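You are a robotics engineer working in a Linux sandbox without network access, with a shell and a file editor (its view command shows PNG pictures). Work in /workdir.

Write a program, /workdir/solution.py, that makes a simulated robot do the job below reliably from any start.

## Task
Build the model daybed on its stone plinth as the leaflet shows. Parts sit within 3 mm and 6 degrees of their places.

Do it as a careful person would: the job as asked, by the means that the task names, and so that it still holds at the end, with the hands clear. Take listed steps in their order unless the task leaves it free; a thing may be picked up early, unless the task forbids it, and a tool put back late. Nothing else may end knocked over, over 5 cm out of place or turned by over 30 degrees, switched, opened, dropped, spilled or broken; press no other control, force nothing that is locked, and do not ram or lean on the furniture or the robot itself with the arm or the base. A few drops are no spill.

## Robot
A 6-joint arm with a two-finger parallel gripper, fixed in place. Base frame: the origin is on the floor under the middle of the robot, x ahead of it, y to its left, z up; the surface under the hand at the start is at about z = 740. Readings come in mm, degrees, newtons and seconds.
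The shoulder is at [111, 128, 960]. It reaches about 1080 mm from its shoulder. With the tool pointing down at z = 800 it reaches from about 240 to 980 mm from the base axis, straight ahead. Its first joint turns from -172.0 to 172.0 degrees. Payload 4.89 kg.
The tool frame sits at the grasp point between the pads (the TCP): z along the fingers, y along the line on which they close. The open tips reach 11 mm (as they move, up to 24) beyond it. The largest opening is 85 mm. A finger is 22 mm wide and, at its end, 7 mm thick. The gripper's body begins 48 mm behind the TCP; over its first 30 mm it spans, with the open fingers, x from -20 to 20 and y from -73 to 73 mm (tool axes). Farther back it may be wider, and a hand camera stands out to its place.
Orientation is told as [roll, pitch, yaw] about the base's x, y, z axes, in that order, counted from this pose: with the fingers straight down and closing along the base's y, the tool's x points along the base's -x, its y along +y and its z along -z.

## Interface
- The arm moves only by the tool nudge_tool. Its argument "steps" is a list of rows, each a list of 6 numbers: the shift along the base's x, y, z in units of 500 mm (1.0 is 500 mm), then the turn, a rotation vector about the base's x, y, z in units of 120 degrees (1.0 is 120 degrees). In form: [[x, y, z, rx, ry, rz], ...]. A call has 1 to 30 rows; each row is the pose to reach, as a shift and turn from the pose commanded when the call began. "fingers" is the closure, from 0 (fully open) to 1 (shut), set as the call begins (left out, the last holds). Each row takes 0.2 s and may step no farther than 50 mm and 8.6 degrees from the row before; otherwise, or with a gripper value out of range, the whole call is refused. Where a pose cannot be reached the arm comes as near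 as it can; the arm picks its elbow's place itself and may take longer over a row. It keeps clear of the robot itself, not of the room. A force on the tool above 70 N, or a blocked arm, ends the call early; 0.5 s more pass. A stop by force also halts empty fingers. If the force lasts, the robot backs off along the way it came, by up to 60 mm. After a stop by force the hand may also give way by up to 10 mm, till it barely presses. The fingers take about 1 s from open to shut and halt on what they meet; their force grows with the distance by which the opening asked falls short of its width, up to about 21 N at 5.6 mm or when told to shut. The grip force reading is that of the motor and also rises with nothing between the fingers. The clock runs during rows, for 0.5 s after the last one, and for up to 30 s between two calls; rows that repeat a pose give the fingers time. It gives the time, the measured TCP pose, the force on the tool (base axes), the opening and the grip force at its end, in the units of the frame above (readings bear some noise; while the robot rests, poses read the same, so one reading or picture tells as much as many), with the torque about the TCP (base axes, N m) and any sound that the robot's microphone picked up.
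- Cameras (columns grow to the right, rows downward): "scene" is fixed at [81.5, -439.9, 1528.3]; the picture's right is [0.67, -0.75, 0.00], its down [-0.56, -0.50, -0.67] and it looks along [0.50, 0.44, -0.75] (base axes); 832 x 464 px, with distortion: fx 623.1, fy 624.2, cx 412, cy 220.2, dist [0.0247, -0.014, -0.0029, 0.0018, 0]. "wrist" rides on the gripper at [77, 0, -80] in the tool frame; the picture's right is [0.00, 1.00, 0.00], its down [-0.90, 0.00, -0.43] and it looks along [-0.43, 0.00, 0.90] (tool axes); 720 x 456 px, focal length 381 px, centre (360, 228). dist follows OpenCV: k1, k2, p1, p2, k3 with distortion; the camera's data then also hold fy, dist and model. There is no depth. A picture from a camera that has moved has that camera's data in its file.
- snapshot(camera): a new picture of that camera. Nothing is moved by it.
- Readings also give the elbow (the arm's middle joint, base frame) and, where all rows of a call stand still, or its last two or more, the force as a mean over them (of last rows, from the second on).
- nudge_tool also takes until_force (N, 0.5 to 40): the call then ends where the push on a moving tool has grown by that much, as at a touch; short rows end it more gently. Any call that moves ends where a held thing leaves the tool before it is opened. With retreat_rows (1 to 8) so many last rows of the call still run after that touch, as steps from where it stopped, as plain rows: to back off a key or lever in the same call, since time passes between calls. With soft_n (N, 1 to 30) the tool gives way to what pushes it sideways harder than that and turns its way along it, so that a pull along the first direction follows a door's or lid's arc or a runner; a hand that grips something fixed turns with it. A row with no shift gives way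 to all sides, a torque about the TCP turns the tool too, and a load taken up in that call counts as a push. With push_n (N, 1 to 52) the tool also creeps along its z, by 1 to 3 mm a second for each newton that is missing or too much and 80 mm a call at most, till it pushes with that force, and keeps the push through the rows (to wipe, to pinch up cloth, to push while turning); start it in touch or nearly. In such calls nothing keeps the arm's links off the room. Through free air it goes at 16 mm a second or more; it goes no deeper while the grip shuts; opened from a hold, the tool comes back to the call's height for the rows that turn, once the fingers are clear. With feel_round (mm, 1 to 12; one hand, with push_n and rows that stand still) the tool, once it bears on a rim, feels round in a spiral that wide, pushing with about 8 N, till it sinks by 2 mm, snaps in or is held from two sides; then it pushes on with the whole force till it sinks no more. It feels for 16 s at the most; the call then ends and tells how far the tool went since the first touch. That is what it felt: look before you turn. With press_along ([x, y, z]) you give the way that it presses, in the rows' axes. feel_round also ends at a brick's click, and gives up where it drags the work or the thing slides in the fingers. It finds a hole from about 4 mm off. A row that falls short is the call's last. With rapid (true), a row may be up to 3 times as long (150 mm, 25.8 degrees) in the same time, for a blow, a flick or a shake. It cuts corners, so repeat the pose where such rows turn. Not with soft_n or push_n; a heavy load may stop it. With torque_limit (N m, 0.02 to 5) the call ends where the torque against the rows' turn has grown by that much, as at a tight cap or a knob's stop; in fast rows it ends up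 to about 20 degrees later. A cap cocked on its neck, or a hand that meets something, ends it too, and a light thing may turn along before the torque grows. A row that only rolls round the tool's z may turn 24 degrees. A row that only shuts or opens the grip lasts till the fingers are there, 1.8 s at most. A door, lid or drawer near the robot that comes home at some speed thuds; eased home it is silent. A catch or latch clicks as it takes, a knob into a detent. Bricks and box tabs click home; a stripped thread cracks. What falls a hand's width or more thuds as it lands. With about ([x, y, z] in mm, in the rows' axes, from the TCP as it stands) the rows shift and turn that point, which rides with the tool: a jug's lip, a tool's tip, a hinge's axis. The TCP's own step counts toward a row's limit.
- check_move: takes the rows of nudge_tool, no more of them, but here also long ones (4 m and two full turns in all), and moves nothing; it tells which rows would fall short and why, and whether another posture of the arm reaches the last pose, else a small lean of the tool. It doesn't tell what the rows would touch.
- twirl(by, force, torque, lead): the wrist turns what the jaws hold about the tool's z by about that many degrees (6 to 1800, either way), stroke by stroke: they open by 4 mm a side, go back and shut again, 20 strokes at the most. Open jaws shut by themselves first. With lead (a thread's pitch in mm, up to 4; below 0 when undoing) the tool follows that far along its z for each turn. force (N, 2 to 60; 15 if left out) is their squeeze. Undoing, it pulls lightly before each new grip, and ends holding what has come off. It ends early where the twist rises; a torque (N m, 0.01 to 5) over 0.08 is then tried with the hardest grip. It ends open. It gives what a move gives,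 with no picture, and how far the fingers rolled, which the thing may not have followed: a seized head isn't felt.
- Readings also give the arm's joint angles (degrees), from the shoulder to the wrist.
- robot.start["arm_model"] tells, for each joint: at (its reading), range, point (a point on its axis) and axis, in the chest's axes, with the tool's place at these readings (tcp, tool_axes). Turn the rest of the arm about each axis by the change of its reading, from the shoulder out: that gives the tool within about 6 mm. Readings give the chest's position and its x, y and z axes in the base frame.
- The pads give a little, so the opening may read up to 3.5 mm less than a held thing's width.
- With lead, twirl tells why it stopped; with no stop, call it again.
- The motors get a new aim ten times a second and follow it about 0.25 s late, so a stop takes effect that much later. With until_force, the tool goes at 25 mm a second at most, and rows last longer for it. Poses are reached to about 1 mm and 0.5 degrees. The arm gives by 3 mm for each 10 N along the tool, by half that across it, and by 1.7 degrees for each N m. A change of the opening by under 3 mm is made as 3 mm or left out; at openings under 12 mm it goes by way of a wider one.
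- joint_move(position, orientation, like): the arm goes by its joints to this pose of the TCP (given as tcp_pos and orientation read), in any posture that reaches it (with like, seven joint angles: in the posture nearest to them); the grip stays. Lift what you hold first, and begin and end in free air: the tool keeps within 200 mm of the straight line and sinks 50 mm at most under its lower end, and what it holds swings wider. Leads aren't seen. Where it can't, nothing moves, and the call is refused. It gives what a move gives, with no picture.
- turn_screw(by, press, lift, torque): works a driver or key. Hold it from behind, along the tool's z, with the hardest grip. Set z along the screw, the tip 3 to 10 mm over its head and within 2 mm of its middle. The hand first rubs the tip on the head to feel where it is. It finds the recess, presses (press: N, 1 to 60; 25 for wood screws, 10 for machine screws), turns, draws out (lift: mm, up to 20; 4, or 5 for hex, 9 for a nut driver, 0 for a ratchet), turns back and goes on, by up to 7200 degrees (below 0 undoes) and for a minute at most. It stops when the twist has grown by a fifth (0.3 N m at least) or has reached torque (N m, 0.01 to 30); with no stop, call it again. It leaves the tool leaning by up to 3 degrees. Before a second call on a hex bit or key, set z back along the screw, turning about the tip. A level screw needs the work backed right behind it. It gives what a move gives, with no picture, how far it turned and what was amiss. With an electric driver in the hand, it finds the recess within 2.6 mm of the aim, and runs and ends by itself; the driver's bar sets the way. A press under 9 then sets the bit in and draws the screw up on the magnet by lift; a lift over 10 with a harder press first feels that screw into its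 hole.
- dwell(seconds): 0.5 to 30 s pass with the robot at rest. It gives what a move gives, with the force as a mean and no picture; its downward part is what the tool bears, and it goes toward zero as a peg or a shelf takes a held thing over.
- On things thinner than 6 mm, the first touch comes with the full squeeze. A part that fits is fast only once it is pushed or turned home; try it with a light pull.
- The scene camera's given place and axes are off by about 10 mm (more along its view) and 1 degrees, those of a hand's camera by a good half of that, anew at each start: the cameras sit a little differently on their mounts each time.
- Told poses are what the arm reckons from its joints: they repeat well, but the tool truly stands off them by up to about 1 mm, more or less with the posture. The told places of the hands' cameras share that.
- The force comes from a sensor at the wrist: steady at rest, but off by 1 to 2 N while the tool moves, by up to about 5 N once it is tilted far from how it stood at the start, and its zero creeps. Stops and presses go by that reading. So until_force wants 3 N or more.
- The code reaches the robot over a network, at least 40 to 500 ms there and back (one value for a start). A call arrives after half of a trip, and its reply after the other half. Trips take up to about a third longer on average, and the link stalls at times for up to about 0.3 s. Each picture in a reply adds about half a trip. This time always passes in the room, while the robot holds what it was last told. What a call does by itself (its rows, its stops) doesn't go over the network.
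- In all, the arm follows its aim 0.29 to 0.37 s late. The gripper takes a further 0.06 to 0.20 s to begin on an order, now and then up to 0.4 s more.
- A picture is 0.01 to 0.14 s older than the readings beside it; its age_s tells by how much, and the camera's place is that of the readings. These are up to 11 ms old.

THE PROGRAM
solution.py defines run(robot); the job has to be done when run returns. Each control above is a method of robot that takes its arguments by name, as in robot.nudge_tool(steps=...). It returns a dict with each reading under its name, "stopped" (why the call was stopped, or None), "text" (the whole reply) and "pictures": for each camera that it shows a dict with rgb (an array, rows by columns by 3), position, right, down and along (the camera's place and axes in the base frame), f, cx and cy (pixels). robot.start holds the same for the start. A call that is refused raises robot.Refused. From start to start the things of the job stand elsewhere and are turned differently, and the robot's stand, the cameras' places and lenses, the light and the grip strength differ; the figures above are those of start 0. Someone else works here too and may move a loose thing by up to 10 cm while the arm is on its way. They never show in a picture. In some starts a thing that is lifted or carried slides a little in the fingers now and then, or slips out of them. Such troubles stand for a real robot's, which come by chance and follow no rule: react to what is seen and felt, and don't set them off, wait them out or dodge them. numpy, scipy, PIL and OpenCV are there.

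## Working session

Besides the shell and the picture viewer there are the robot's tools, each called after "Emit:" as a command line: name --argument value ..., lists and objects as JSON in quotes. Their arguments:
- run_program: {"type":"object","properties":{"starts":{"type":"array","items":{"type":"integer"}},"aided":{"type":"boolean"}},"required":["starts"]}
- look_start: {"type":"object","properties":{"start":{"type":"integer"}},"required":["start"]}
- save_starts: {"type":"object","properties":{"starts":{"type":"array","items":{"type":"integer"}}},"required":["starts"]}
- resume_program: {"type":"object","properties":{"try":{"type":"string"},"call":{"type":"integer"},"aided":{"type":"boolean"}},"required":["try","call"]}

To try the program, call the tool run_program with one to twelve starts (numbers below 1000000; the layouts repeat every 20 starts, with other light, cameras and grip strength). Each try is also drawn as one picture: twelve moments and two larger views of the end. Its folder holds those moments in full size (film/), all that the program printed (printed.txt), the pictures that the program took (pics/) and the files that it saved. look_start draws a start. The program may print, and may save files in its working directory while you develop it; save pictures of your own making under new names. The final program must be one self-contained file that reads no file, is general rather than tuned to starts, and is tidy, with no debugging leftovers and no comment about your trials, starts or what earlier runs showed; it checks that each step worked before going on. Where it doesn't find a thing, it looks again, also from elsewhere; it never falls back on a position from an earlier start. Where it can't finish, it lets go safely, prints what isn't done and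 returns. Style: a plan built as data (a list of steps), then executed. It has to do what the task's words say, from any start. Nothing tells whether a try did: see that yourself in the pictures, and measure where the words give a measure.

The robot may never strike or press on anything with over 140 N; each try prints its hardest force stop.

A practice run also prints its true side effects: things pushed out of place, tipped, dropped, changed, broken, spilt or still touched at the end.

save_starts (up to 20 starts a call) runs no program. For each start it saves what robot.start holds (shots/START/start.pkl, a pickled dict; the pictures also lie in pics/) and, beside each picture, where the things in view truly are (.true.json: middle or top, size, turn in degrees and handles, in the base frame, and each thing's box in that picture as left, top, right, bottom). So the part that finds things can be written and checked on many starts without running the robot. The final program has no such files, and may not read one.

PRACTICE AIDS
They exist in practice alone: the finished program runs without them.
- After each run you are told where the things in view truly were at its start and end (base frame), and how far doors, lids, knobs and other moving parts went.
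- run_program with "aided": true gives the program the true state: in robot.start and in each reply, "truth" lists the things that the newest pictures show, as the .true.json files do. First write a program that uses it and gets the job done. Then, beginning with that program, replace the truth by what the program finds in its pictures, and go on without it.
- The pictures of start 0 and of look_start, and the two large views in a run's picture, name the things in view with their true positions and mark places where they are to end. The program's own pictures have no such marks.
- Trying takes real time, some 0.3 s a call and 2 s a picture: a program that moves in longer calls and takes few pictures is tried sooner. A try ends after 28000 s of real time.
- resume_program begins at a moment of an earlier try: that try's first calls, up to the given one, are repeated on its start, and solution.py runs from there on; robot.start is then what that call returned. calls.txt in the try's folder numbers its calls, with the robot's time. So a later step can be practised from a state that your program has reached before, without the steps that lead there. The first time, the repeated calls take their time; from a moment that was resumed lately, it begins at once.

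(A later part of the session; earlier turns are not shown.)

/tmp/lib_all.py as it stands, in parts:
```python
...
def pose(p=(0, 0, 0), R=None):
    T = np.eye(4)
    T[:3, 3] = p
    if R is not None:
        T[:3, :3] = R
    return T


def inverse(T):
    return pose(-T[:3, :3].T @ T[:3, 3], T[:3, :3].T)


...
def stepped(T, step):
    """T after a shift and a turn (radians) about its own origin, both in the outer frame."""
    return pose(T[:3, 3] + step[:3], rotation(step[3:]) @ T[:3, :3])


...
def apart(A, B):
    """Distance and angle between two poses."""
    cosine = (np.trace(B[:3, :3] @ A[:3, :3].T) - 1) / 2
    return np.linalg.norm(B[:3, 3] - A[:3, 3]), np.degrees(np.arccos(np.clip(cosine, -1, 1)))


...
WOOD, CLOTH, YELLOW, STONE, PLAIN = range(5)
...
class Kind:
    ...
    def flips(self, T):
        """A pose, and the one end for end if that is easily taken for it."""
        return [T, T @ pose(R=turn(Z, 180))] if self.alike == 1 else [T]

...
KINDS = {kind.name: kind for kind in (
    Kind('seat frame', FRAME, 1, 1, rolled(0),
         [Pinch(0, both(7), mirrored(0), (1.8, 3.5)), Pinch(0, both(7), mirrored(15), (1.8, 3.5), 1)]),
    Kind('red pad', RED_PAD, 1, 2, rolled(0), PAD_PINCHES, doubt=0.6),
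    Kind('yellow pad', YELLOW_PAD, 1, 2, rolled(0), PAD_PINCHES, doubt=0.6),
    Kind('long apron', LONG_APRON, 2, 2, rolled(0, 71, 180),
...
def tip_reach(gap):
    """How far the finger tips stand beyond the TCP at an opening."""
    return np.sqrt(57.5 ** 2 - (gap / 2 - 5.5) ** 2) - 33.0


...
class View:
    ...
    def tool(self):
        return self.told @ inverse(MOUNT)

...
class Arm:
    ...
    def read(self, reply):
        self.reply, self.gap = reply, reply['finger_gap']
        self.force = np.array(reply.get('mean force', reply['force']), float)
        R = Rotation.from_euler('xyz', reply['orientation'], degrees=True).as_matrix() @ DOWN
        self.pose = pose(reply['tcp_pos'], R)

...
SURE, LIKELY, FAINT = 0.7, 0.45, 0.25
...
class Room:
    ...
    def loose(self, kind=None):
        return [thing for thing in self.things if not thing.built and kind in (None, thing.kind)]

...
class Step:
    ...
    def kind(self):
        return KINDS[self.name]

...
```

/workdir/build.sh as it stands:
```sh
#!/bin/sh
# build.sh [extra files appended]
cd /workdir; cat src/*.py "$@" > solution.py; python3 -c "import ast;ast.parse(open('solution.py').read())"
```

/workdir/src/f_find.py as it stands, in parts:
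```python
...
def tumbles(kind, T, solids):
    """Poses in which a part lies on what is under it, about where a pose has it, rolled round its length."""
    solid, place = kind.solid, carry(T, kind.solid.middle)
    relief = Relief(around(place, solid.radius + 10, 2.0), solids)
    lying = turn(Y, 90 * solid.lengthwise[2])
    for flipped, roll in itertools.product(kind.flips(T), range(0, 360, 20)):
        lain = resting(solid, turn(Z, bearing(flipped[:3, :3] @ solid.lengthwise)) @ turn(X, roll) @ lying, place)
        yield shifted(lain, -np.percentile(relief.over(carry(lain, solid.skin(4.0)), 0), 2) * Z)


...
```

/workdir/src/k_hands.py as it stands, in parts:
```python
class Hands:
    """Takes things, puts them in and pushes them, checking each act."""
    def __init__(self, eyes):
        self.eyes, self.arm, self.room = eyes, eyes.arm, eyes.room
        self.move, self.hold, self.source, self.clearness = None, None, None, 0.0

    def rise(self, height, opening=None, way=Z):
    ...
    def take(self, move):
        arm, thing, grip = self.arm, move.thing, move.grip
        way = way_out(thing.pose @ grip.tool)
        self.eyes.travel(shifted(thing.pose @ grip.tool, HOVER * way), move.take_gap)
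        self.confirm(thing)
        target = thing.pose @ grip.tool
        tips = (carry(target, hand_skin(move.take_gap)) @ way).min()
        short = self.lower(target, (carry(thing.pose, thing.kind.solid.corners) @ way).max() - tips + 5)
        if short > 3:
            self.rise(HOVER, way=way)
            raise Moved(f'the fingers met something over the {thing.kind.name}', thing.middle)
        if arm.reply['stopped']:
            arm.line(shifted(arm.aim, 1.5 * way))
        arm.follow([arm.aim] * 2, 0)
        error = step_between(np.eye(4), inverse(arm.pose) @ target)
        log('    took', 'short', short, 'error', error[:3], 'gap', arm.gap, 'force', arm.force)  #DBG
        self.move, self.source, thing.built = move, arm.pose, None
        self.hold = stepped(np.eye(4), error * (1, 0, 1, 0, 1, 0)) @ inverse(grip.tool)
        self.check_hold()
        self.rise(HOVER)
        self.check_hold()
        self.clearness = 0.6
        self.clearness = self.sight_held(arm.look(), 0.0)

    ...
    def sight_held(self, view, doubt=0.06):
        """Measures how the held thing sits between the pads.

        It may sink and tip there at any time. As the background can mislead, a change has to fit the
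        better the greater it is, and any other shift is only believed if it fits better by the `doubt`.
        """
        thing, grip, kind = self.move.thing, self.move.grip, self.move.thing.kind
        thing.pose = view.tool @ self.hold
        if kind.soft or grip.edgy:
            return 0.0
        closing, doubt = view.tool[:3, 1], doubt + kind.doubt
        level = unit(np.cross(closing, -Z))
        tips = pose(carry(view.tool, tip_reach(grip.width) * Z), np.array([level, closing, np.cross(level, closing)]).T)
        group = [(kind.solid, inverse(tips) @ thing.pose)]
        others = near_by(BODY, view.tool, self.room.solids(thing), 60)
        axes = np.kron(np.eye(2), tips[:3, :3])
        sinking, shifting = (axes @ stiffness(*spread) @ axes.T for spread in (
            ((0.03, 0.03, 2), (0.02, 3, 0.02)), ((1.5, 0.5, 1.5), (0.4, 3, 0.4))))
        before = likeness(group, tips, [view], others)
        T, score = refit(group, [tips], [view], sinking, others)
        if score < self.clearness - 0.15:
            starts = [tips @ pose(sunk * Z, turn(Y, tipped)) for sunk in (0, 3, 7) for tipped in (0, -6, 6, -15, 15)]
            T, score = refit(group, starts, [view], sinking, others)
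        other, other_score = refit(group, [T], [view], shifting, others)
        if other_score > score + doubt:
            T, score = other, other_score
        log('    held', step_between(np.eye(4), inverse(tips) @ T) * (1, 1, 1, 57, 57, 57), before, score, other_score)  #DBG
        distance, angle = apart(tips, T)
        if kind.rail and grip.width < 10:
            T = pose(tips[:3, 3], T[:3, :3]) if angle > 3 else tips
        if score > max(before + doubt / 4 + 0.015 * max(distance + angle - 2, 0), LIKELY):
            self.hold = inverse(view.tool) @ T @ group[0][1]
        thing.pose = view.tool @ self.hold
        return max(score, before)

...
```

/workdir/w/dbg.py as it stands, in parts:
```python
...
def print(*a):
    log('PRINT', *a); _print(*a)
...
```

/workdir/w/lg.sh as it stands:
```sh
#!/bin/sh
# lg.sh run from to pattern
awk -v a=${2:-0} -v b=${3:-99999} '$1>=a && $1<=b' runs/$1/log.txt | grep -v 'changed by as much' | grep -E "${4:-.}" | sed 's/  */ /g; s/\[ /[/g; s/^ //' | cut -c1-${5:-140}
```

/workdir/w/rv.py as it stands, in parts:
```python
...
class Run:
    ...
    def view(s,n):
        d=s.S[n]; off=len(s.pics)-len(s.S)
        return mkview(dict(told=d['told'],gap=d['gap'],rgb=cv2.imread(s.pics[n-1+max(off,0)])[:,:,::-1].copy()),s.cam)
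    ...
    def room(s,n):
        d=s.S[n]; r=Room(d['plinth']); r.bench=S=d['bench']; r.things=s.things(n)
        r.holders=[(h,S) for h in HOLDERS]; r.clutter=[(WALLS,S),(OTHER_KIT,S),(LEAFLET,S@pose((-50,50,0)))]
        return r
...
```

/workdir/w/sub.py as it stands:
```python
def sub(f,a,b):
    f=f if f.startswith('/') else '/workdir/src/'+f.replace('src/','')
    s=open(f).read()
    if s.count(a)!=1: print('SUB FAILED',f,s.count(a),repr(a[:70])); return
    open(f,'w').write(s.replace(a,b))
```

```bash
cd /workdir; for r in 31 35 37 38 39 33; do echo == $r; w/lg.sh 026_start$r 0 9999 '!lost|!CRASH|!sound|PRINT|park|shove|END' 150; done; w/lg.sh 026_start33 860 1210 . 150
```

```text
== 31
759.7 #146 END cpu 123.87
== 35
421.8 #083 shove
767.5 #156 END cpu 129.65
== 37
389.7 #082 shove
692.2 #139 END cpu 102.85
== 38
550.5 #094 shove
587.7 #098 park red pad from [771. -212. 746.] cost 8.1 w37 tip[-16, 0, 6] tilt 10/48 gaps 55/43 drop 5
643.7 #105 park red pad from [682. -255. 746.] cost 8.0 w37 tip[-11, 0, 6] tilt 10/48 gaps 55/43 drop 5
663.9 #106 !lost red pad [681.89 -255.31 768.61] goal [679.14 -265.49 761.45] gap 0.00
666.0 #106 PRINT Trying again: the red pad is not in the fingers
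861.5 #138 park cushion from [404. -900. 747.] cost 2.1 w42 tip[-3, 3, 5] tilt 20/20 gaps 60/54 drop 0
1154.4 #184 END cpu 171.47
== 39
609.2 #116 park cushion from [958. -234. 747.] cost 2.1 w41 tip[-2, 2, 7] tilt 10/10 gaps 59/53 drop 0
663.0 #124 PRINT Trying again: the cushion is not where it was
825.1 #156 END cpu 108.04
== 33
219.6 #045 park leg from [466. -715. 749.] cost 0.2 w18 tip[4, 0, 19] tilt 0/0 gaps 36/30 drop 0
263.9 #052 park leg from [561. -139. 749.] cost 5.7 w18 tip[0, 0, 19] tilt 30/60 gaps 36/30 drop 0
646.9 #117 park bolster from [536. -887. 747.] cost 5.3 w16 tip[36, 0, 9] tilt 20/20 gaps 23/28 drop 0
918.7 #159 PRINT Trying again: the armrest does not go in
1016.4 #174 PRINT Trying again: the armrest does not go in
1068.8 #180 !lost armrest [311.48 -615.96 767.18] goal [334.67 -387.15 797.3 ] gap 0.00
1072.4 #180 PRINT Trying again: the armrest is not in the fingers
1202.2 #201 END cpu 152.80
864.5 #150 confirm [0.23 -0.63 -0.08] 0.09 0.94
870.5 #150 took short 0.30 error [0. 0.46 0.1 ] gap 8.10 force [-0.91 0.71 -0.06]
872.3 #151 held [-1.33 0.31 1.59 -0.74 -0.38 -0.11] 0.59 0.93 0.93
879.0 #152 held [0. 0.02 0.77 0. -6.96 0. ] 0.58 0.79 0.78
882.6 #153 model [0.45 -0.42 0.01] 0.01 0.64
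882.6 #153 miss [0.21 0.06 0.37]
886.1 #153 in: blocked 5.16
889.6 #153 in: blocked 3.46
892.7 #154 held [0. 0. 0.86 0. 1.48 0. ] 0.73 0.82 0.83
894.8 #155 model [0.02 0.16 -0.02] 0.03 0.65
894.8 #155 miss [0.62 0.16 0.04]
898.1 #155 in: blocked 3.08
901.5 #155 in: blocked 2.98
904.6 #156 held [-0. 0.01 0.52 -0. 1.91 0. ] 0.65 0.79 0.82
906.7 #157 model [-0.03 -0.14 -0.02] 0.02 0.66
906.7 #157 miss [0.18 0.06 0.54]
910.2 #157 in: blocked 2.89
913.5 #157 in: blocked 2.89
916.7 #158 held [-0. 0.01 0.52 -0. 2.02 0. ] 0.67 0.82 0.82
918.7 #159 model [0.13 0.01 -0.01] 0.00 0.66
918.7 #159 miss [0.3 0.26 0.16]
918.7 #159 PRINT Trying again: the armrest does not go in
926.5 #160 held [-0. 0.02 -0.07 -0. 2.95 0.01] 0.73 0.90 0.90
930.7 #160 set down 8.10 [-1.2 0.4 1.2]
951.1 #164 model [-0.24 0.01 -0.14] 0.04 0.73
951.1 #164 check low table [440.69 -386.29 827.75] [-0.07 0.31 -1.02 0. 0. 0.08] 0.54
951.1 #164 seated 0.47 [-0.07 0.31 -1.02 0. 0. 0.08]
951.1 #164 check bolster [354.76 -382.91 822.99] [-0.28 0.74 -0.24 0. -0. 0.18] 0.66
951.1 #164 seated 0.57 [-0.28 0.74 -0.24 0. -0. 0.18]
951.1 #164 check bolster [526.62 -389.68 823. ] [-0.38 -0.7 -1.24 -0. -0. -0.49] 0.80
951.1 #164 seated 0.52 [-0.38 -0.7 -1.24 -0. -0. -0.49]
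951.1 #164 check cushion [390.73 -384.32 822.39] [1.08 0.72 -1.35 -0. -0. 1.45] 0.58
951.1 #164 seated 0.46 [1.08 0.72 -1.35 -0. -0. 1.45]
951.1 #164 check cushion [490.65 -388.26 822.4 ] [0.99 0.52 -1.27 -0. -0. -0.82] 0.58
951.1 #164 seated 0.48 [0.99 0.52 -1.27 -0. -0. -0.82]
951.1 #164 missing []
951.1 #164 STEP armrest (-106 -5 58) from [310. -616. 760.] cost 2.7 w8 tip[10, 0, 30] tilt 0/0 gaps 26/20 drop 5.5
961.7 #165 confirm [0.35 -0.47 -0.06] 0.03 0.94
967.7 #165 took short -0.12 error [0.09 -0.11 -0.12] gap 8.10 force [-0.88 0.61 0.59]
969.5 #166 held [-1.61 0.16 1.81 0.15 -0.68 -0.09] 0.72 0.96 0.96
976.2 #167 held [0.51 0.14 -0.24 0.01 -8.74 0.02] 0.63 0.89 0.89
979.8 #168 model [0.07 0.17 0.02] 0.05 0.64
979.8 #168 miss [0.1 0.17 0.63]
983.3 #168 in: blocked 4.55
986.8 #168 in: blocked 3.75
989.9 #169 held [0. 0.01 0.52 0. 2.01 0. ] 0.73 0.75 0.77
992.1 #170 model [-0.05 -0.07 0.03] 0.07 0.63
992.1 #170 miss [0.5 0.39 0.35]
995.5 #170 in: blocked 3.91
998.9 #170 in: blocked 3.21
1002.0 #171 held [-0. 0. 0.43 0. 2.54 0. ] 0.65 0.66 0.72
1004.3 #172 model [-0.09 -0.14 0.03] 0.01 0.62
1004.3 #172 miss [0.52 0.14 0.47]
1007.6 #172 in: blocked 3.38
1011.0 #172 in: blocked 3.08
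1014.1 #173 held [-0. 0.02 -0.51 0. 3.69 0. ] 0.67 0.79 0.84
1016.4 #174 model [0.16 0.12 -0.01] 0.03 0.63
1016.4 #174 miss [0.49 0.33 0.6 ]
1016.4 #174 PRINT Trying again: the armrest does not go in
1024.2 #175 held [-0. 0.02 -0.33 0. 0.05 0. ] 0.87 0.89 0.90
1028.5 #175 set down 6.40 [-0.9 0. -1. ]
1047.5 #179 model [-0.04 0.18 -0.1 ] 0.00 0.72
1047.5 #179 check low table [440.75 -386.04 827.73] [-0.07 -0.04 -0.75 0. 0. 0.01] 0.55
1047.5 #179 seated 0.51 [-0.07 -0.04 -0.75 0. 0. 0.01]
1047.5 #179 check bolster [354.82 -382.69 822.97] [-0.16 0.74 -0.08 0. -0. 0.14] 0.70
1047.5 #179 seated 0.63 [-0.16 0.74 -0.08 0. -0. 0.14]
1047.5 #179 check cushion [390.79 -384.09 822.37] [1.05 0.46 -1. -0. -0. 1.46] 0.55
1047.5 #179 seated 0.45 [1.05 0.46 -1. -0. -0. 1.46]
1047.5 #179 check cushion [490.71 -387.98 822.38] [0.81 0.56 -1.24 -0. -0. -1.06] 0.64
1047.5 #179 seated 0.51 [0.81 0.56 -1.24 -0. -0. -1.06]
1047.5 #179 missing []
1047.5 #179 STEP armrest (-106 -5 58) from [310. -615. 767.] cost 2.8 w8 tip[10, 0, 30] tilt 5/0 gaps 26/20 drop 5.5
1062.6 #180 confirm [1.3 -1.87 -0.09] 0.10 0.79
1068.8 #180 took short 0.09 error [0.28 0.85 0.17] gap 0.00 force [-0.64 0.33 0.55]
1068.8 #180 !lost armrest [311.48 -615.96 767.18] goal [334.67 -387.15 797.3 ] gap 0.00
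1072.4 #180 PRINT Trying again: the armrest is not in the fingers
1088.1 #184 check armrest [277.48 -647.24 769.38] [0.92 -1.24 -10.61 -4.71 -5.07 0.23] 0.88
1088.1 #184 found armrest [310.06 -615.27 760. ] -45 tilt 0 0.90
1088.1 #184 missing []
1088.1 #184 STEP armrest (-106 -5 58) from [277. -647. 760.] cost 2.7 w8 tip[10, 0, 30] tilt 0/0 gaps 26/20 drop 5.5
1100.8 #185 confirm [-0.48 -0.13 -0.07] 0.04 0.93
1106.8 #185 took short -0.01 error [-0.32 0.16 -0.01] gap 8.10 force [-0.27 0.62 -0.36]
1108.6 #186 held [-0.76 0.21 1.96 -0.21 -0.49 -0.05] 0.76 0.98 0.98
1115.4 #187 held [-1.01 0.18 1.71 -0.06 -0. -0.06] 0.69 0.84 0.84
1117.7 #188 model [-0.03 -0.25 0.04] 0.02 0.58
1117.7 #188 miss [0.23 0.84 0.49]
1121.5 #189 model [0.02 0.08 0.04] 0.02 0.57
1121.5 #189 miss [0.5 0.37 0.66]
1124.2 #190 model [0.01 -0.01 0.05] 0.03 0.58
1124.2 #190 miss [0.35 0.3 0.31]
1127.1 #190 in short -0.32 force [-0.4 0.1 -0.1] at [0.2 -0.39 -0.29 -0.14 -0.03 -0.19]
1136.3 #190 pressed -0.26 [-0.6 1. 0.6]
1138.1 #191 model [-0.12 0.13 -0.01] 0.00 0.61
1138.1 #191 inspect [-0.06 -0.41 0.11 0.12 0.03 -0.48] 0.40 0.43
1138.1 #191 STEP armrest (106 -5 58) from [310. -615. 760.] cost 2.6 w8 tip[0, 0, 28] tilt 0/0 gaps 26/20 drop 5.5
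1142.5 #192 confirm [0.18 -0.16 -0.04] 0.10 0.92
1148.9 #192 took short -0.34 error [0.02 -0.21 -0.24] gap 8.10 force [-0.64 0.93 0.06]
1150.7 #193 held [-0.84 0.12 1.5 0.04 -0.04 -0.03] 0.73 0.87 0.87
1157.9 #194 held [-0.53 0.2 1. 0.06 0.37 -0.01] 0.74 0.89 0.89
1159.9 #195 model [-0.21 0.3 -0.29] 0.05 0.73
1159.9 #195 miss [0.29 0.64 0.76]
1163.5 #196 model [0.15 0.18 -0.25] 0.00 0.80
1163.5 #196 miss [0.22 0.06 0.12]
1166.5 #196 in short 0.30 force [-0.6 0.1 -0.4] at [0.16 -0.15 0.3 0.05 -0.23 0.15]
1175.3 #196 pressed 1.90 [-0.7 1.9 6.6]
1177.1 #197 model [-0.04 -0.26 -0.22] 0.01 0.73
1177.1 #197 inspect [0.18 0.31 0.06 -0.13 0. 0.24] 0.41 0.46
1197.1 #201 model [-0.01 -0.18 0.12] 0.07 0.73
1197.1 #201 check low table [440.51 -386.06 827.2 ] [-0.26 0.16 -0.28 0. 0. 0.24] 0.56
1197.1 #201 seated 0.55 [-0.26 0.16 -0.28 0. 0. 0.24]
1197.1 #201 check bolster [354.58 -382.69 822.45] [-0.32 0.73 0.19 -0. 0. 0.1 ] 0.75
1197.1 #201 seated 0.66 [-0.32 0.73 0.19 -0. 0. 0.1 ]
1197.1 #201 check bolster [526.07 -390.12 821.22] [-0.44 0.25 1.31 -0. -0. 0.35] 0.69
1197.1 #201 seated 0.57 [-0.82 -0.45 0.08 -0. -0. -0.14]
1197.1 #201 check cushion [390.55 -384.1 821.85] [1.04 0.54 -1.25 -0. 0. 1. ] 0.62
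1197.1 #201 seated 0.43 [1.04 0.54 -1.25 -0. 0. 1. ]
1197.1 #201 check cushion [490.47 -388.01 821.85] [1.01 0.55 -0.96 -0. -0. -1.04] 0.57
1197.1 #201 seated 0.46 [1.01 0.55 -0.96 -0. -0. -1.04]
1197.1 #201 missing []
1202.2 #201 END cpu 152.80
```

```bash
cd /workdir && python3 w/rv.py 026_start33 151 152 153 166 167 187 -c 230 150 490 456 -k 2 -w 3 -p && cp w/a.png w/b.png && python3 w/rv.py 026_start33 151 152 153 166 167 187 -c 230 150 490 456 -k 2 -w 3
```

```text
(no output)
```

View /workdir/w/a.png

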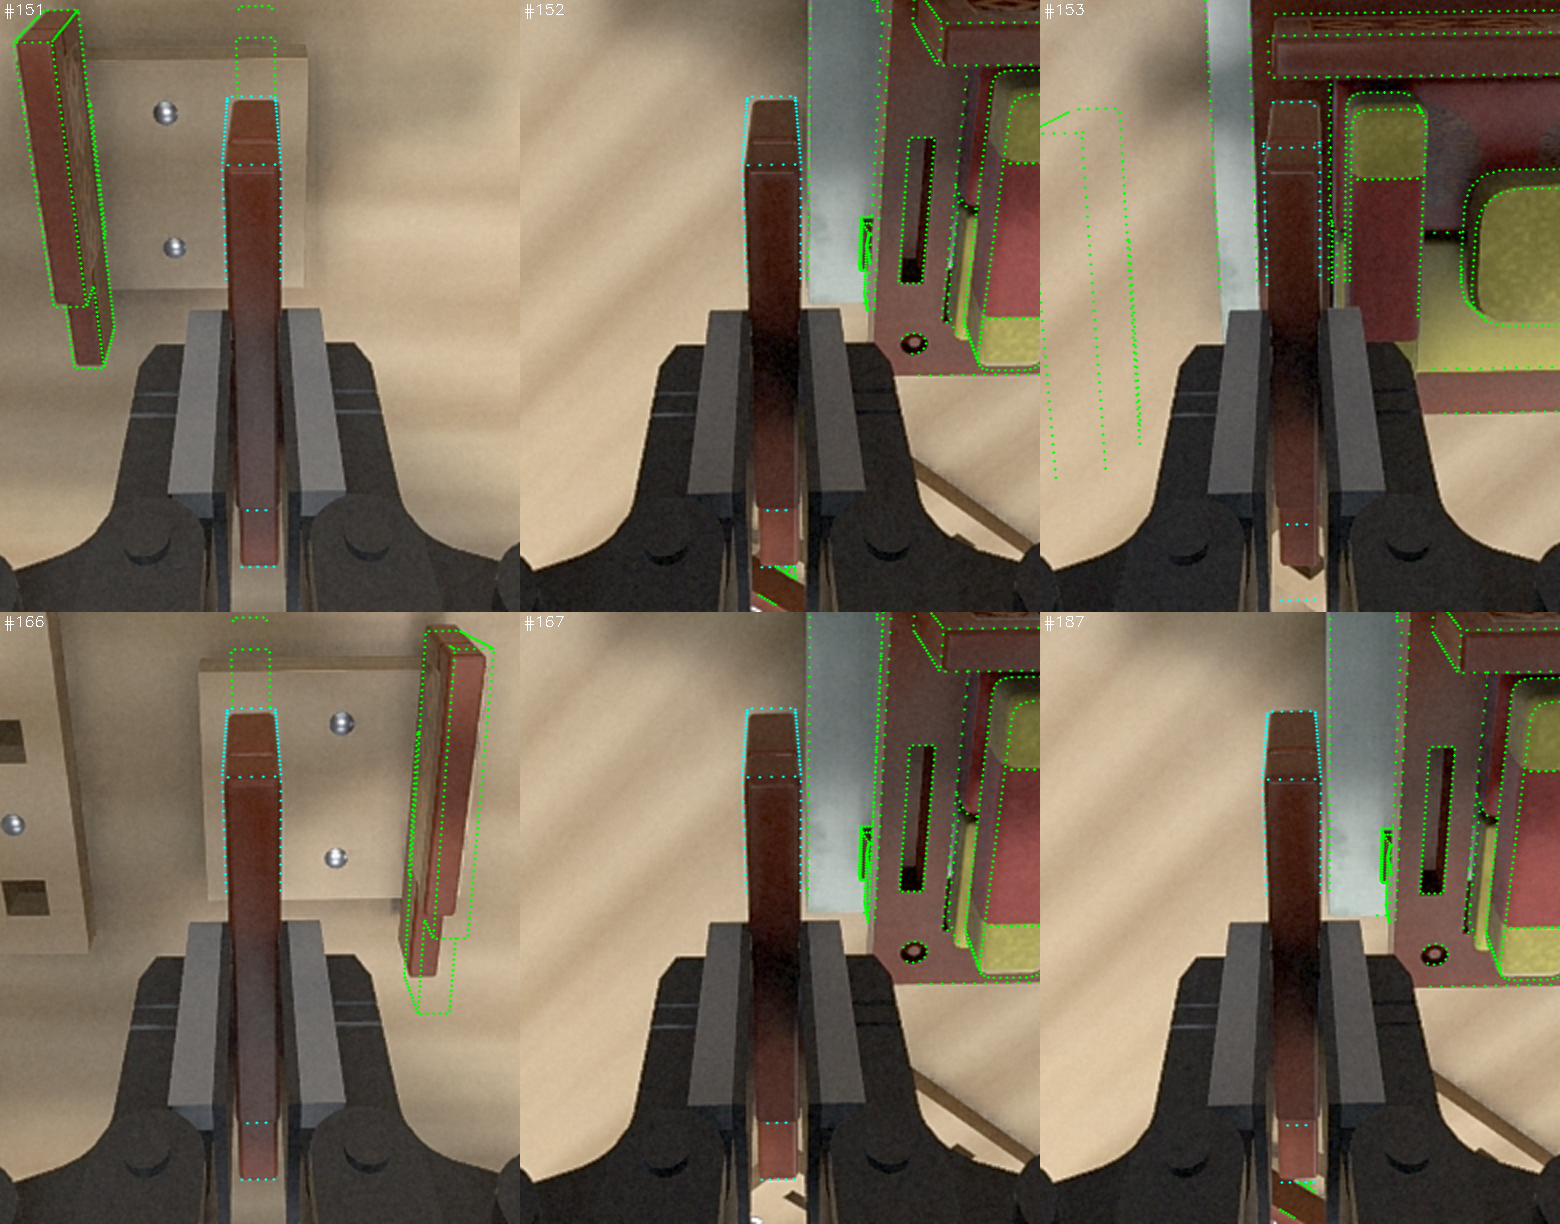

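```bash
cd /workdir && python3 - <<'E'
import sys; sys.path.insert(0,'/workdir/w')
from sub import sub
sub('k_hands.py','''        self.move, self.hold, self.source, self.clearness = None, None, None, 0.0
''','''        self.move, self.source, self.clearness = None, None, 0.0
        self.hold, self.seen = None, None
''')
sub('k_hands.py','''        self.hold = stepped(np.eye(4), error * (1, 0, 1, 0, 1, 0)) @ inverse(grip.tool)
''','''        self.hold = self.seen = stepped(np.eye(4), error * (1, 0, 1, 0, 1, 0)) @ inverse(grip.tool)
''')
sub('k_hands.py','''        better the greater it is, and any other shift is only believed if it fits better by the `doubt`.
''','''        better the greater it is, and any other shift is only believed if it fits better by the `doubt`.
        Of a rail held by its faces, the pose `seen` goes into the `hold` only as far as it is clearly tipped.
''')
sub('k_hands.py','''        group = [(kind.solid, inverse(tips) @ thing.pose)]
''','''        group = [(kind.solid, inverse(tips) @ view.tool @ self.seen)]
''')
sub('k_hands.py','''        distance, angle = apart(tips, T)
        if kind.rail and grip.width < 10:
            T = pose(tips[:3, 3], T[:3, :3]) if angle > 3 else tips
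        if score > max(before + doubt / 4 + 0.015 * max(distance + angle - 2, 0), LIKELY):
            self.hold = inverse(view.tool) @ T @ group[0][1]
        thing.pose = view.tool @ self.hold
''','''        if score > max(before + doubt / 4 + 0.015 * max(sum(apart(tips, T)) - 2, 0), LIKELY):
            self.seen = inverse(view.tool) @ T @ group[0][1]
        if not kind.rail or grip.width > 10:
            self.hold = self.seen
        elif apart(self.hold, self.seen)[1] > 3:
            pivot = pose(tip_reach(grip.width) * Z)
            self.hold = pivot @ pose(R=(self.seen @ inverse(self.hold))[:3, :3]) @ inverse(pivot) @ self.hold
        thing.pose = view.tool @ self.hold
''')
E
cat > w/t26.py <<'E'
exec(open('/workdir/w/rv.py').read().split("if __name__")[0])
import re
from types import SimpleNamespace as NS
LINES=[]
def log(*a): LINES.append(a)
for name in sys.argv[1:]:
    R=Run(name); L=open(R.dir+'/log.txt').read().splitlines(); first=False; h=None; out=[]
    for l in L:
        m=re.match(r'\s*[\d.]+ #(\d+)\s+(\w+)',l)
        if not m: continue
        n,w=int(m[1]),m[2]
        if w=='took':
            first=True
            if out: print(name,' | '.join(out)); out=[]
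        if w=='held' and n in R.S and R.S[n]['held'] and KINDS[R.S[n]['held'][0]].rail:
            nm,H,wd,goal=R.S[n]['held']; room=R.room(n); v=R.view(n)
            th=min(room.loose(KINDS[nm]),key=lambda t:apart(t.pose,v.tool@H)[0])
            if first:
                h=Hands.__new__(Hands); h.hold=h.seen=H0=H; h.clearness=0.6; out.append(f'#{n} {nm[:4]} w{wd:.0f}')
            h.room=room; h.move=NS(thing=th,grip=NS(width=wd,edgy=False))
            s=h.sight_held(v,0.0 if first else 0.06)
            if first: h.clearness=s
            old=R.S[n+1]['held'][1] if n+1 in R.S and R.S[n+1]['held'] else None
            a=LINES[-1]
            out.append('%.2f>%.2f new %.0f old %s'%(a[2],a[3],apart(h.hold,H0)[1],'-' if old is None else '%.0f'%apart(old,H0)[1]))
            first=False
    if out: print(name,' | '.join(out))
E
python3 w/t26.py $(ls runs | grep -E '^02[0-6]_' | grep -v 025 | grep -v 022) > w/t26.txt; wc -l w/t26.txt; grep -E 'new [1-9]|old [1-9]' w/t26.txt | cut -c1-330; grep -vE 'new [1-9]|old [1-9]' w/t26.txt | tail -25
```

```text
88 w/t26.txt
020_start10 #136 back w8 | 0.76>0.96 new 4 old 4 | 0.89>0.95 new 4 old 4
020_start22 #135 back w8 | 0.50>0.97 new 4 old 4 | 0.77>0.93 new 4 old 4 | 0.93>0.93 new 4 old 4 | 0.56>0.99 new 4 old 4
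020_start22 #162 armr w8 | 0.59>0.73 new 0 old 0 | 0.73>0.73 new 0 old 4 | 0.59>0.85 new 0 old 1
020_start23 #129 back w8 | 0.31>0.93 new 4 old 4 | 0.57>0.85 new 2 old 3
021_start12 #195 back w8 | 0.73>0.95 new 0 old 0 | 0.89>0.92 new 0 old 3
021_start12 #214 armr w26 | 0.45>1.01 new 1 old 1 | 0.95>0.96 new 1 old -
021_start12 #227 armr w26 | 0.48>0.85 new 1 old 1 | 0.64>0.75 new 3 old -
021_start12 #234 armr w8 | 0.85>1.00 new 0 old 0 | 0.97>0.98 new 0 old 4
023_start13 #189 back w35 | 0.69>0.95 new 1 old 1 | 0.91>0.92 new 1 old -
023_start5 #265 back w8 | 0.78>0.98 new 3 old -
023_start5 #311 armr w17 | 0.69>0.67 new 0 old 0 | 0.65>0.88 new 3 old -
023_start5 #318 armr w26 | 0.59>0.86 new 1 old 1 | 0.85>0.84 new 1 old -
023_start5 #325 armr w8 | 0.90>0.96 new 0 old 0 | 0.98>1.00 new 0 old 3
024_start6 #168 armr w17 | 0.59>1.01 new 1 old 1 | 0.89>0.96 new 3 old -
024_start8 #154 back w8 | 0.59>0.96 new 4 old 4 | 0.88>0.92 new 4 old 4
026_start33 #151 armr w8 | 0.59>0.93 new 0 old 0 | 0.79>0.79 new 0 old 7 | 0.67>0.86 new 4 old 7 | 0.82>0.88 new 4 old 7 | 0.87>0.87 new 4 old 7 | 0.96>0.97 new 4 old -
026_start33 #166 armr w8 | 0.72>0.96 new 0 old 0 | 0.82>0.84 new 0 old 9 | 0.78>0.88 new 0 old 9 | 0.77>0.86 new 3 old 9 | 0.86>0.92 new 3 old 5 | 0.95>0.96 new 3 old -
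026_start38 #152 back w8 | 0.41>0.95 new 0 old 0 | 0.80>0.81 new 0 old 4
026_start39 #135 back w8 | 0.60>0.95 new 3 old 3 | 0.96>0.96 new 3 old 6
024_start2 #134 back w8 | 0.87>0.98 new 0 old 0 | 0.91>0.91 new 0 old 0
024_start2 #143 armr w8 | 0.90>0.93 new 0 old 0 | 0.93>0.95 new 0 old 0
024_start2 #150 armr w8 | 0.91>0.91 new 0 old 0 | 0.89>0.89 new 0 old 0
024_start6 #150 back w8 | 0.75>0.94 new 0 old 0 | 0.91>0.90 new 0 old 0
024_start6 #156 armr w8 | 0.81>0.91 new 0 old -
024_start6 #162 armr w8 | 0.75>0.92 new 0 old 0 | 0.91>0.96 new 0 old 0
024_start6 #175 armr w8 | 0.92>0.96 new 0 old 0 | 0.96>0.96 new 0 old 0
024_start8 #167 armr w8 | 0.65>0.89 new 0 old 0 | 0.68>0.88 new 0 old 0
024_start8 #177 armr w8 | 0.78>0.88 new 0 old 0 | 0.86>0.86 new 0 old 0
026_start31 #116 back w8 | 0.85>0.94 new 0 old 0 | 0.86>0.87 new 0 old 0
026_start31 #129 armr w8 | 0.71>0.90 new 0 old 0 | 0.88>0.90 new 0 old 0
026_start31 #138 armr w8 | 0.81>0.89 new 0 old 0 | 0.93>0.98 new 0 old 0
026_start33 #145 back w8 | 0.84>0.93 new 0 old 0 | 0.69>0.75 new 0 old 0
026_start33 #186 armr w8 | 0.76>0.98 new 0 old 0 | 0.83>0.84 new 0 old 0
026_start33 #193 armr w8 | 0.73>0.87 new 0 old 0 | 0.90>0.90 new 0 old 0
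026_start35 #120 back w8 | 0.89>0.96 new 0 old 0 | 0.93>0.95 new 0 old 0
026_start35 #128 armr w8 | 0.80>0.93 new 0 old 0 | 0.93>0.97 new 0 old 0 | 0.98>0.98 new 0 old 0 | 0.95>0.96 new 0 old 0
026_start35 #148 armr w8 | 0.86>0.91 new 0 old 0 | 0.93>0.94 new 0 old 0
026_start37 #118 back w8 | 0.85>0.93 new 0 old 0 | 0.85>0.93 new 0 old 0
026_start37 #124 armr w8 | 0.75>0.90 new 0 old 0 | 0.83>0.88 new 0 old 0
026_start37 #130 armr w8 | 0.81>0.91 new 0 old 0 | 0.90>0.90 new 0 old 0
026_start38 #162 armr w8 | 0.69>0.87 new 0 old 0 | 0.87>0.90 new 0 old 0
026_start38 #171 armr w8 | 0.49>0.86 new 0 old 0 | 0.86>0.87 new 0 old 0
026_start39 #141 armr w8 | 0.78>0.80 new 0 old 0 | 0.79>0.99 new 0 old 0
026_start39 #147 armr w8 | 0.76>0.94 new 0 old 0 | 0.93>0.93 new 0 old 0
```

```bash
cd /workdir && for x in "024_start8 154" "020_start22 135" "020_start10 136" "026_start39 135" "020_start23 129"; do set -- $x; echo == $1; grep -v 'changed by as much' runs/$1/log.txt | grep -B3 -A16 -m1 "#$2     held" | grep -vE 'model \[|miss |seated|check' | sed 's/  */ /g; s/\[ /[/g' | cut -c1-150; done
```

```text
== 024_start8
 795.9 #152 STEP backrest (0 47 58) from [906. 132. 764.] cost 0.3 w8 tip[45, 0, 24] tilt 0/0 gaps 26/20 drop 0.0
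 807.7 #153 confirm [-1.21 -0.53 -0.05] 0.11 0.74
 813.9 #153 took short -0.53 error [0.32 -0.15 -0.43] gap 7.90 force [-0.35 0.1 0.78]
 815.5 #154 held [0.09 0.22 1.87 0.05 -3.53 -0.13] 0.59 0.96 0.96
 818.7 #155 held [-0.29 0.11 0.66 0.04 2.02 0.1 ] 0.70 0.92 0.92
 832.7 #160 in short 1.76 force [-1.6 0.8 7.4] at [0.2 -0.51 0.46 -0.52 -0.29 -0.2 ]
 841.7 #160 pressed -0.47 [-0.7 0.4 1.3]
 843.3 #161 inspect [2.84 2.19 0.02 0.12 -0.06 -0.12] 0.42 0.51
== 020_start22
 654.9 #133 STEP backrest (0 47 58) from [804. 183. 764.] cost 0.3 w8 tip[45, 0, 24] tilt 0/0 gaps 26/20 drop 0.0
 663.3 #134 confirm [0.54 -1.6 -0.04] 0.01 0.92
 669.4 #134 took short 0.16 error [-0.13 0.23 0.16] gap 8.00 force [0.11 0.6 0.26]
 671.0 #135 held [0.1 0.54 1.46 -1.02 -3.39 0.14] 0.50 0.97 0.97
 680.2 #136 held [-0.7 0.26 -1.77 -0.24 0.93 0.27] 0.34 0.96 0.96
 684.6 #137 in: blocked 2.26
 687.4 #137 in: blocked 3.36
 690.1 #138 held [-0.68 0.24 -1.87 -0.17 0.95 0.22] 0.38 0.95 0.95
== 020_start10
 660.4 #134 STEP backrest (0 47 58) from [807. 83. 764.] cost 0.3 w8 tip[45, 0, 24] tilt 0/0 gaps 26/20 drop 0.0
 666.0 #135 confirm [-1.86 -1.96 -0.07] 0.43 0.93
 672.2 #135 took short 0.19 error [-0.83 -0.13 0.19] gap 8.10 force [0.21 -0.03 0.61]
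 673.9 #136 held [-0.27 0.05 1.84 0.03 -4.21 -0.09] 0.76 0.96 0.96
 679.0 #137 held [-0.01 -0. -0.41 -0. 0.13 0. ] 0.94 0.95 0.94
 693.3 #142 in short -0.03 force [-0.1 0.8 0.6] at [0.2 -0.53 0.15 -0.15 -0.22 -0.16]
 701.6 #142 pressed -0.62 [-0.2 0.7 1.5]
 703.2 #143 inspect [-0.17 -0.1 0.19 0.05 0.12 -0.31] 0.46 0.49
 703.2 #143 STEP armrest (-106 -5 58) from [555. -212. 760.] cost 2.5 w8 tip[0, 0, 30] tilt 0/0 gaps 26/20 drop 5.5
== 026_start39
 705.0 #133 STEP backrest (0 47 58) from [855. 33. 764.] cost 0.3 w8 tip[45, 0, 24] tilt 0/0 gaps 26/20 drop 0.0
 709.2 #134 confirm [0.21 -0.56 -0. ] 0.03 1.00
 715.3 #134 took short -0.58 error [0.17 -0.22 -0.48] gap 8.00 force [0.24 -0.22 0.25]
 717.0 #135 held [-1.73 0.63 0.72 -1.6 -2.92 0.19] 0.60 0.95 0.95
 719.3 #136 held [-0.79 0.37 -2.86 -0.35 -3.2 0.3 ] 0.09 0.99 0.99
 726.5 #138 in short -1.00 force [0.5 -0.1 0.9] at [-0.45 0.39 -0.67 -0.41 -0.11 0.06]
 734.7 #138 pressed -0.23 [-0.1 0.4 4.8]
 736.4 #139 inspect [-0.03 0.17 0.34 0.19 0.08 0.2 ] 0.52 0.55
 736.4 #139 STEP armrest (-106 -5 58) from [605. -216. 760.] cost 2.5 w8 tip[0, 0, 30] tilt 0/0 gaps 26/20 drop 5.5
 742.5 #140 confirm [-0.17 0.27 -0.04] 0.09 1.03
 748.0 #140 took short 0.46 error [-0.31 0.19 0.36] gap 8.00 force [0.11 0.05 0.43]
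 749.6 #141 held [-0. -0.01 -0.7 0. 0.93 0. ] 0.78 0.80 0.82
 754.4 #142 held [-0.48 0.12 0.25 -0.87 0.12 -0.02] 0.76 0.99 0.99
== 020_start23
 698.6 #127 STEP backrest (0 47 58) from [854. 182. 764.] cost 0.3 w8 tip[45, 0, 24] tilt 0/0 gaps 26/20 drop 0.0
 706.5 #128 confirm [0.91 -1.07 -0.04] 0.08 0.77
 713.1 #128 took short 0.36 error [0.2 -0.81 0.36] gap 8.00 force [-0.68 -0.28 0.5 ]
 714.8 #129 held [0.06 -0.78 4.33 1.83 -3.31 -0.28] 0.31 0.93 0.93
 724.1 #130 held [0.11 -0.42 0.39 0.92 4.01 -0.03] 0.26 0.92 0.92
 733.5 #133 in short 10.65 force [-0.6 -0.3 1.3] at [0.12 -0.5 11.13 0.61 -0.5 -0.07]
```

```bash
cd /workdir && w/lg.sh 026_start38 500 790 'STEP|shove|park|check (red|yel)|found|took|set down|PRINT|lost|slid|pressed|inspect' 170;  w/lg.sh 026_start39 590 700 'STEP|shove|park|check (cus)|found|took|set down|PRINT|lost|confirm' 170
```

```text
502.5 #086 took short -0.01 error [-0.11 0.04 -0.01] gap 36.90 force [0.22 0.06 0.3 ]
517.4 #089 slid [1.86 -17.09 68.87] [-0.4 1.1 -0.3] False
521.2 #089 slid [2.11 -20.23 65.31] [1.1 1.5 0.3] False
531.4 #089 pressed -0.26 [0.2 0. 0.9]
533.3 #090 inspect [0.61 -1.94 -0.59 -0.51 -0.17 -0.05] 0.79 0.82
550.5 #094 check yellow pad [449.92 -374.28 810. ] [0.08 -0.89 -0.08 -0. -0. -0.03] 0.85
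550.5 #094 STEP red pad (0 18.60 64) None
550.5 #094 shove
587.7 #098 check red pad [771.18 -211.73 746. ] [0.12 -0.09 11.44 -130.52 122.6 -0. ] 0.66
587.7 #098 STEP red pad (0 18.60 64) None
587.7 #098 park red pad from [771. -212. 746.] cost 8.1 w37 tip[-16, 0, 6] tilt 10/48 gaps 55/43 drop 5
609.9 #099 took short -0.33 error [0.07 0.32 0.01] gap 37.60 force [0.23 0.86 1.02]
622.9 #101 set down -2.14 [-1.4 0.4 -1.4]
643.7 #105 check red pad [683.59 -262.68 761.74] [-3.14 13.03 -13. -55.16 -16.58 0.64] 0.92
643.7 #105 STEP red pad (0 18.60 64) None
643.7 #105 park red pad from [682. -255. 746.] cost 8.0 w37 tip[-11, 0, 6] tilt 10/48 gaps 55/43 drop 5
662.4 #106 took short -0.35 error [0.4 0.25 7.74] gap 14.80 force [-1.97 3.93 10.78]
663.9 #106 !lost red pad [681.89 -255.31 768.61] goal [679.14 -265.49 761.45] gap 0.00
666.0 #106 PRINT Trying again: the red pad is not in the fingers
683.6 #110 check red pad [684. -264. 758.27] [2.9 2.6 6.56 -0. 0. 0.34] -0.10
683.6 #110 found red pad [687.26 -269.48 746. ] 17 tilt 0 0.87
683.6 #110 STEP red pad (0 18.60 64) from [687. -269. 746.] cost 2.8 w37 tip[-30, 0, 8] tilt 0/0 gaps 55/49 drop 5.8
694.3 #111 took short 0.42 error [-0.35 -0.31 -0.18] gap 36.90 force [0. 0.32 0.53]
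720.8 #117 slid [1.6 18.58 67.87] [-0.1 0.4 -0.2] False
731.1 #117 pressed 0.01 [0.2 0.3 0.7]
733.0 #118 inspect [0.47 -0.95 -0.74 -0.72 -0.45 -0.12] 0.56 0.56
733.0 #118 STEP bolster (-86 0 76) from [353. -803. 750.] cost 0.1 w16 tip[0, 0, 3] tilt 0/0 gaps 34/28 drop 0.0
748.2 #119 took short -0.56 error [0.4 -0.66 -0.45] gap 16.00 force [-0.16 0.64 0.21]
766.4 #123 inspect [-1.07 -0.85 0.04 0.33 -0.52 0.47] 0.38 0.70
766.4 #123 STEP bolster (86 0 76) from [374. -706. 747.] cost 0.1 w16 tip[0, 0, 3] tilt 0/0 gaps 34/28 drop 0.0
778.5 #124 took short 0.45 error [0.05 0. 0.45] gap 16.00 force [0.12 0.48 -0.08]
592.1 #112 took short -0.03 error [0.25 0.59 0.27] gap 35.70 force [-0.25 0. 0.43]
609.2 #116 STEP cushion (50 0 76) None
609.2 #116 park cushion from [958. -234. 747.] cost 2.1 w41 tip[-2, 2, 7] tilt 10/10 gaps 59/53 drop 0
618.6 #117 confirm [-0.16 0.36 -0.03] 0.57 0.63
624.7 #117 took short -0.29 error [-0.04 0.27 -0.09] gap 42.70 force [-0.2 0.07 0.1 ]
636.8 #119 set down -0.19 [0.1 0.3 0.6]
657.6 #123 check cushion [395.73 -476.29 746.46] [-0.26 0.47 -0.81 -0. -0. 0.36] 0.83
657.6 #123 STEP cushion (50 0 76) from [395. -476. 747.] cost 0.1 w36 tip[0, 0, 3] tilt 0/0 gaps 54/48 drop 0.0
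663.0 #124 confirm [0.05 -0.19 -0. ] 0.05 -0.06
663.0 #124 PRINT Trying again: the cushion is not where it was
675.8 #128 check cushion [395.48 -475.81 746.72] [1.36 -2.15 -5.89 0. -0. -2.24] -0.33
675.8 #128 found cushion [331.18 -399.45 746.65] 2 tilt 0 0.75
675.8 #128 STEP cushion (50 0 76) from [331. -399. 747.] cost 0.1 w36 tip[0, 0, 3] tilt 0/0 gaps 54/48 drop 0.0
684.9 #129 confirm [0.54 -0.06 -0.05] 0.82 0.65
690.1 #129 took short -0.10 error [-0.16 -0.29 -0. ] gap 35.70 force [0.29 0.18 0.43]
```

```bash
cd /workdir && python3 - <<'E'
import sys; sys.path.insert(0,'/workdir/w')
from sub import sub
sub('f_find.py','''    """Poses in which a part lies on what is under it, about where a pose has it, rolled round its length."""
''','''    """Poses in which a part lies on what is under it, about where a pose has it, rolled round its length.

    Upholstery looks the same upside down, so it is only rolled as far as its side.
    """
''')
sub('f_find.py','''    for flipped, roll in itertools.product(kind.flips(T), range(0, 360, 20)):
''','''    rolls = range(0, 360, 20) if solid.colours[0] == WOOD else range(-80, 81, 20)
    for flipped, roll in itertools.product(kind.flips(T), rolls):
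''')
E
./build.sh w/dbg.py
```

```text
(no output)
```

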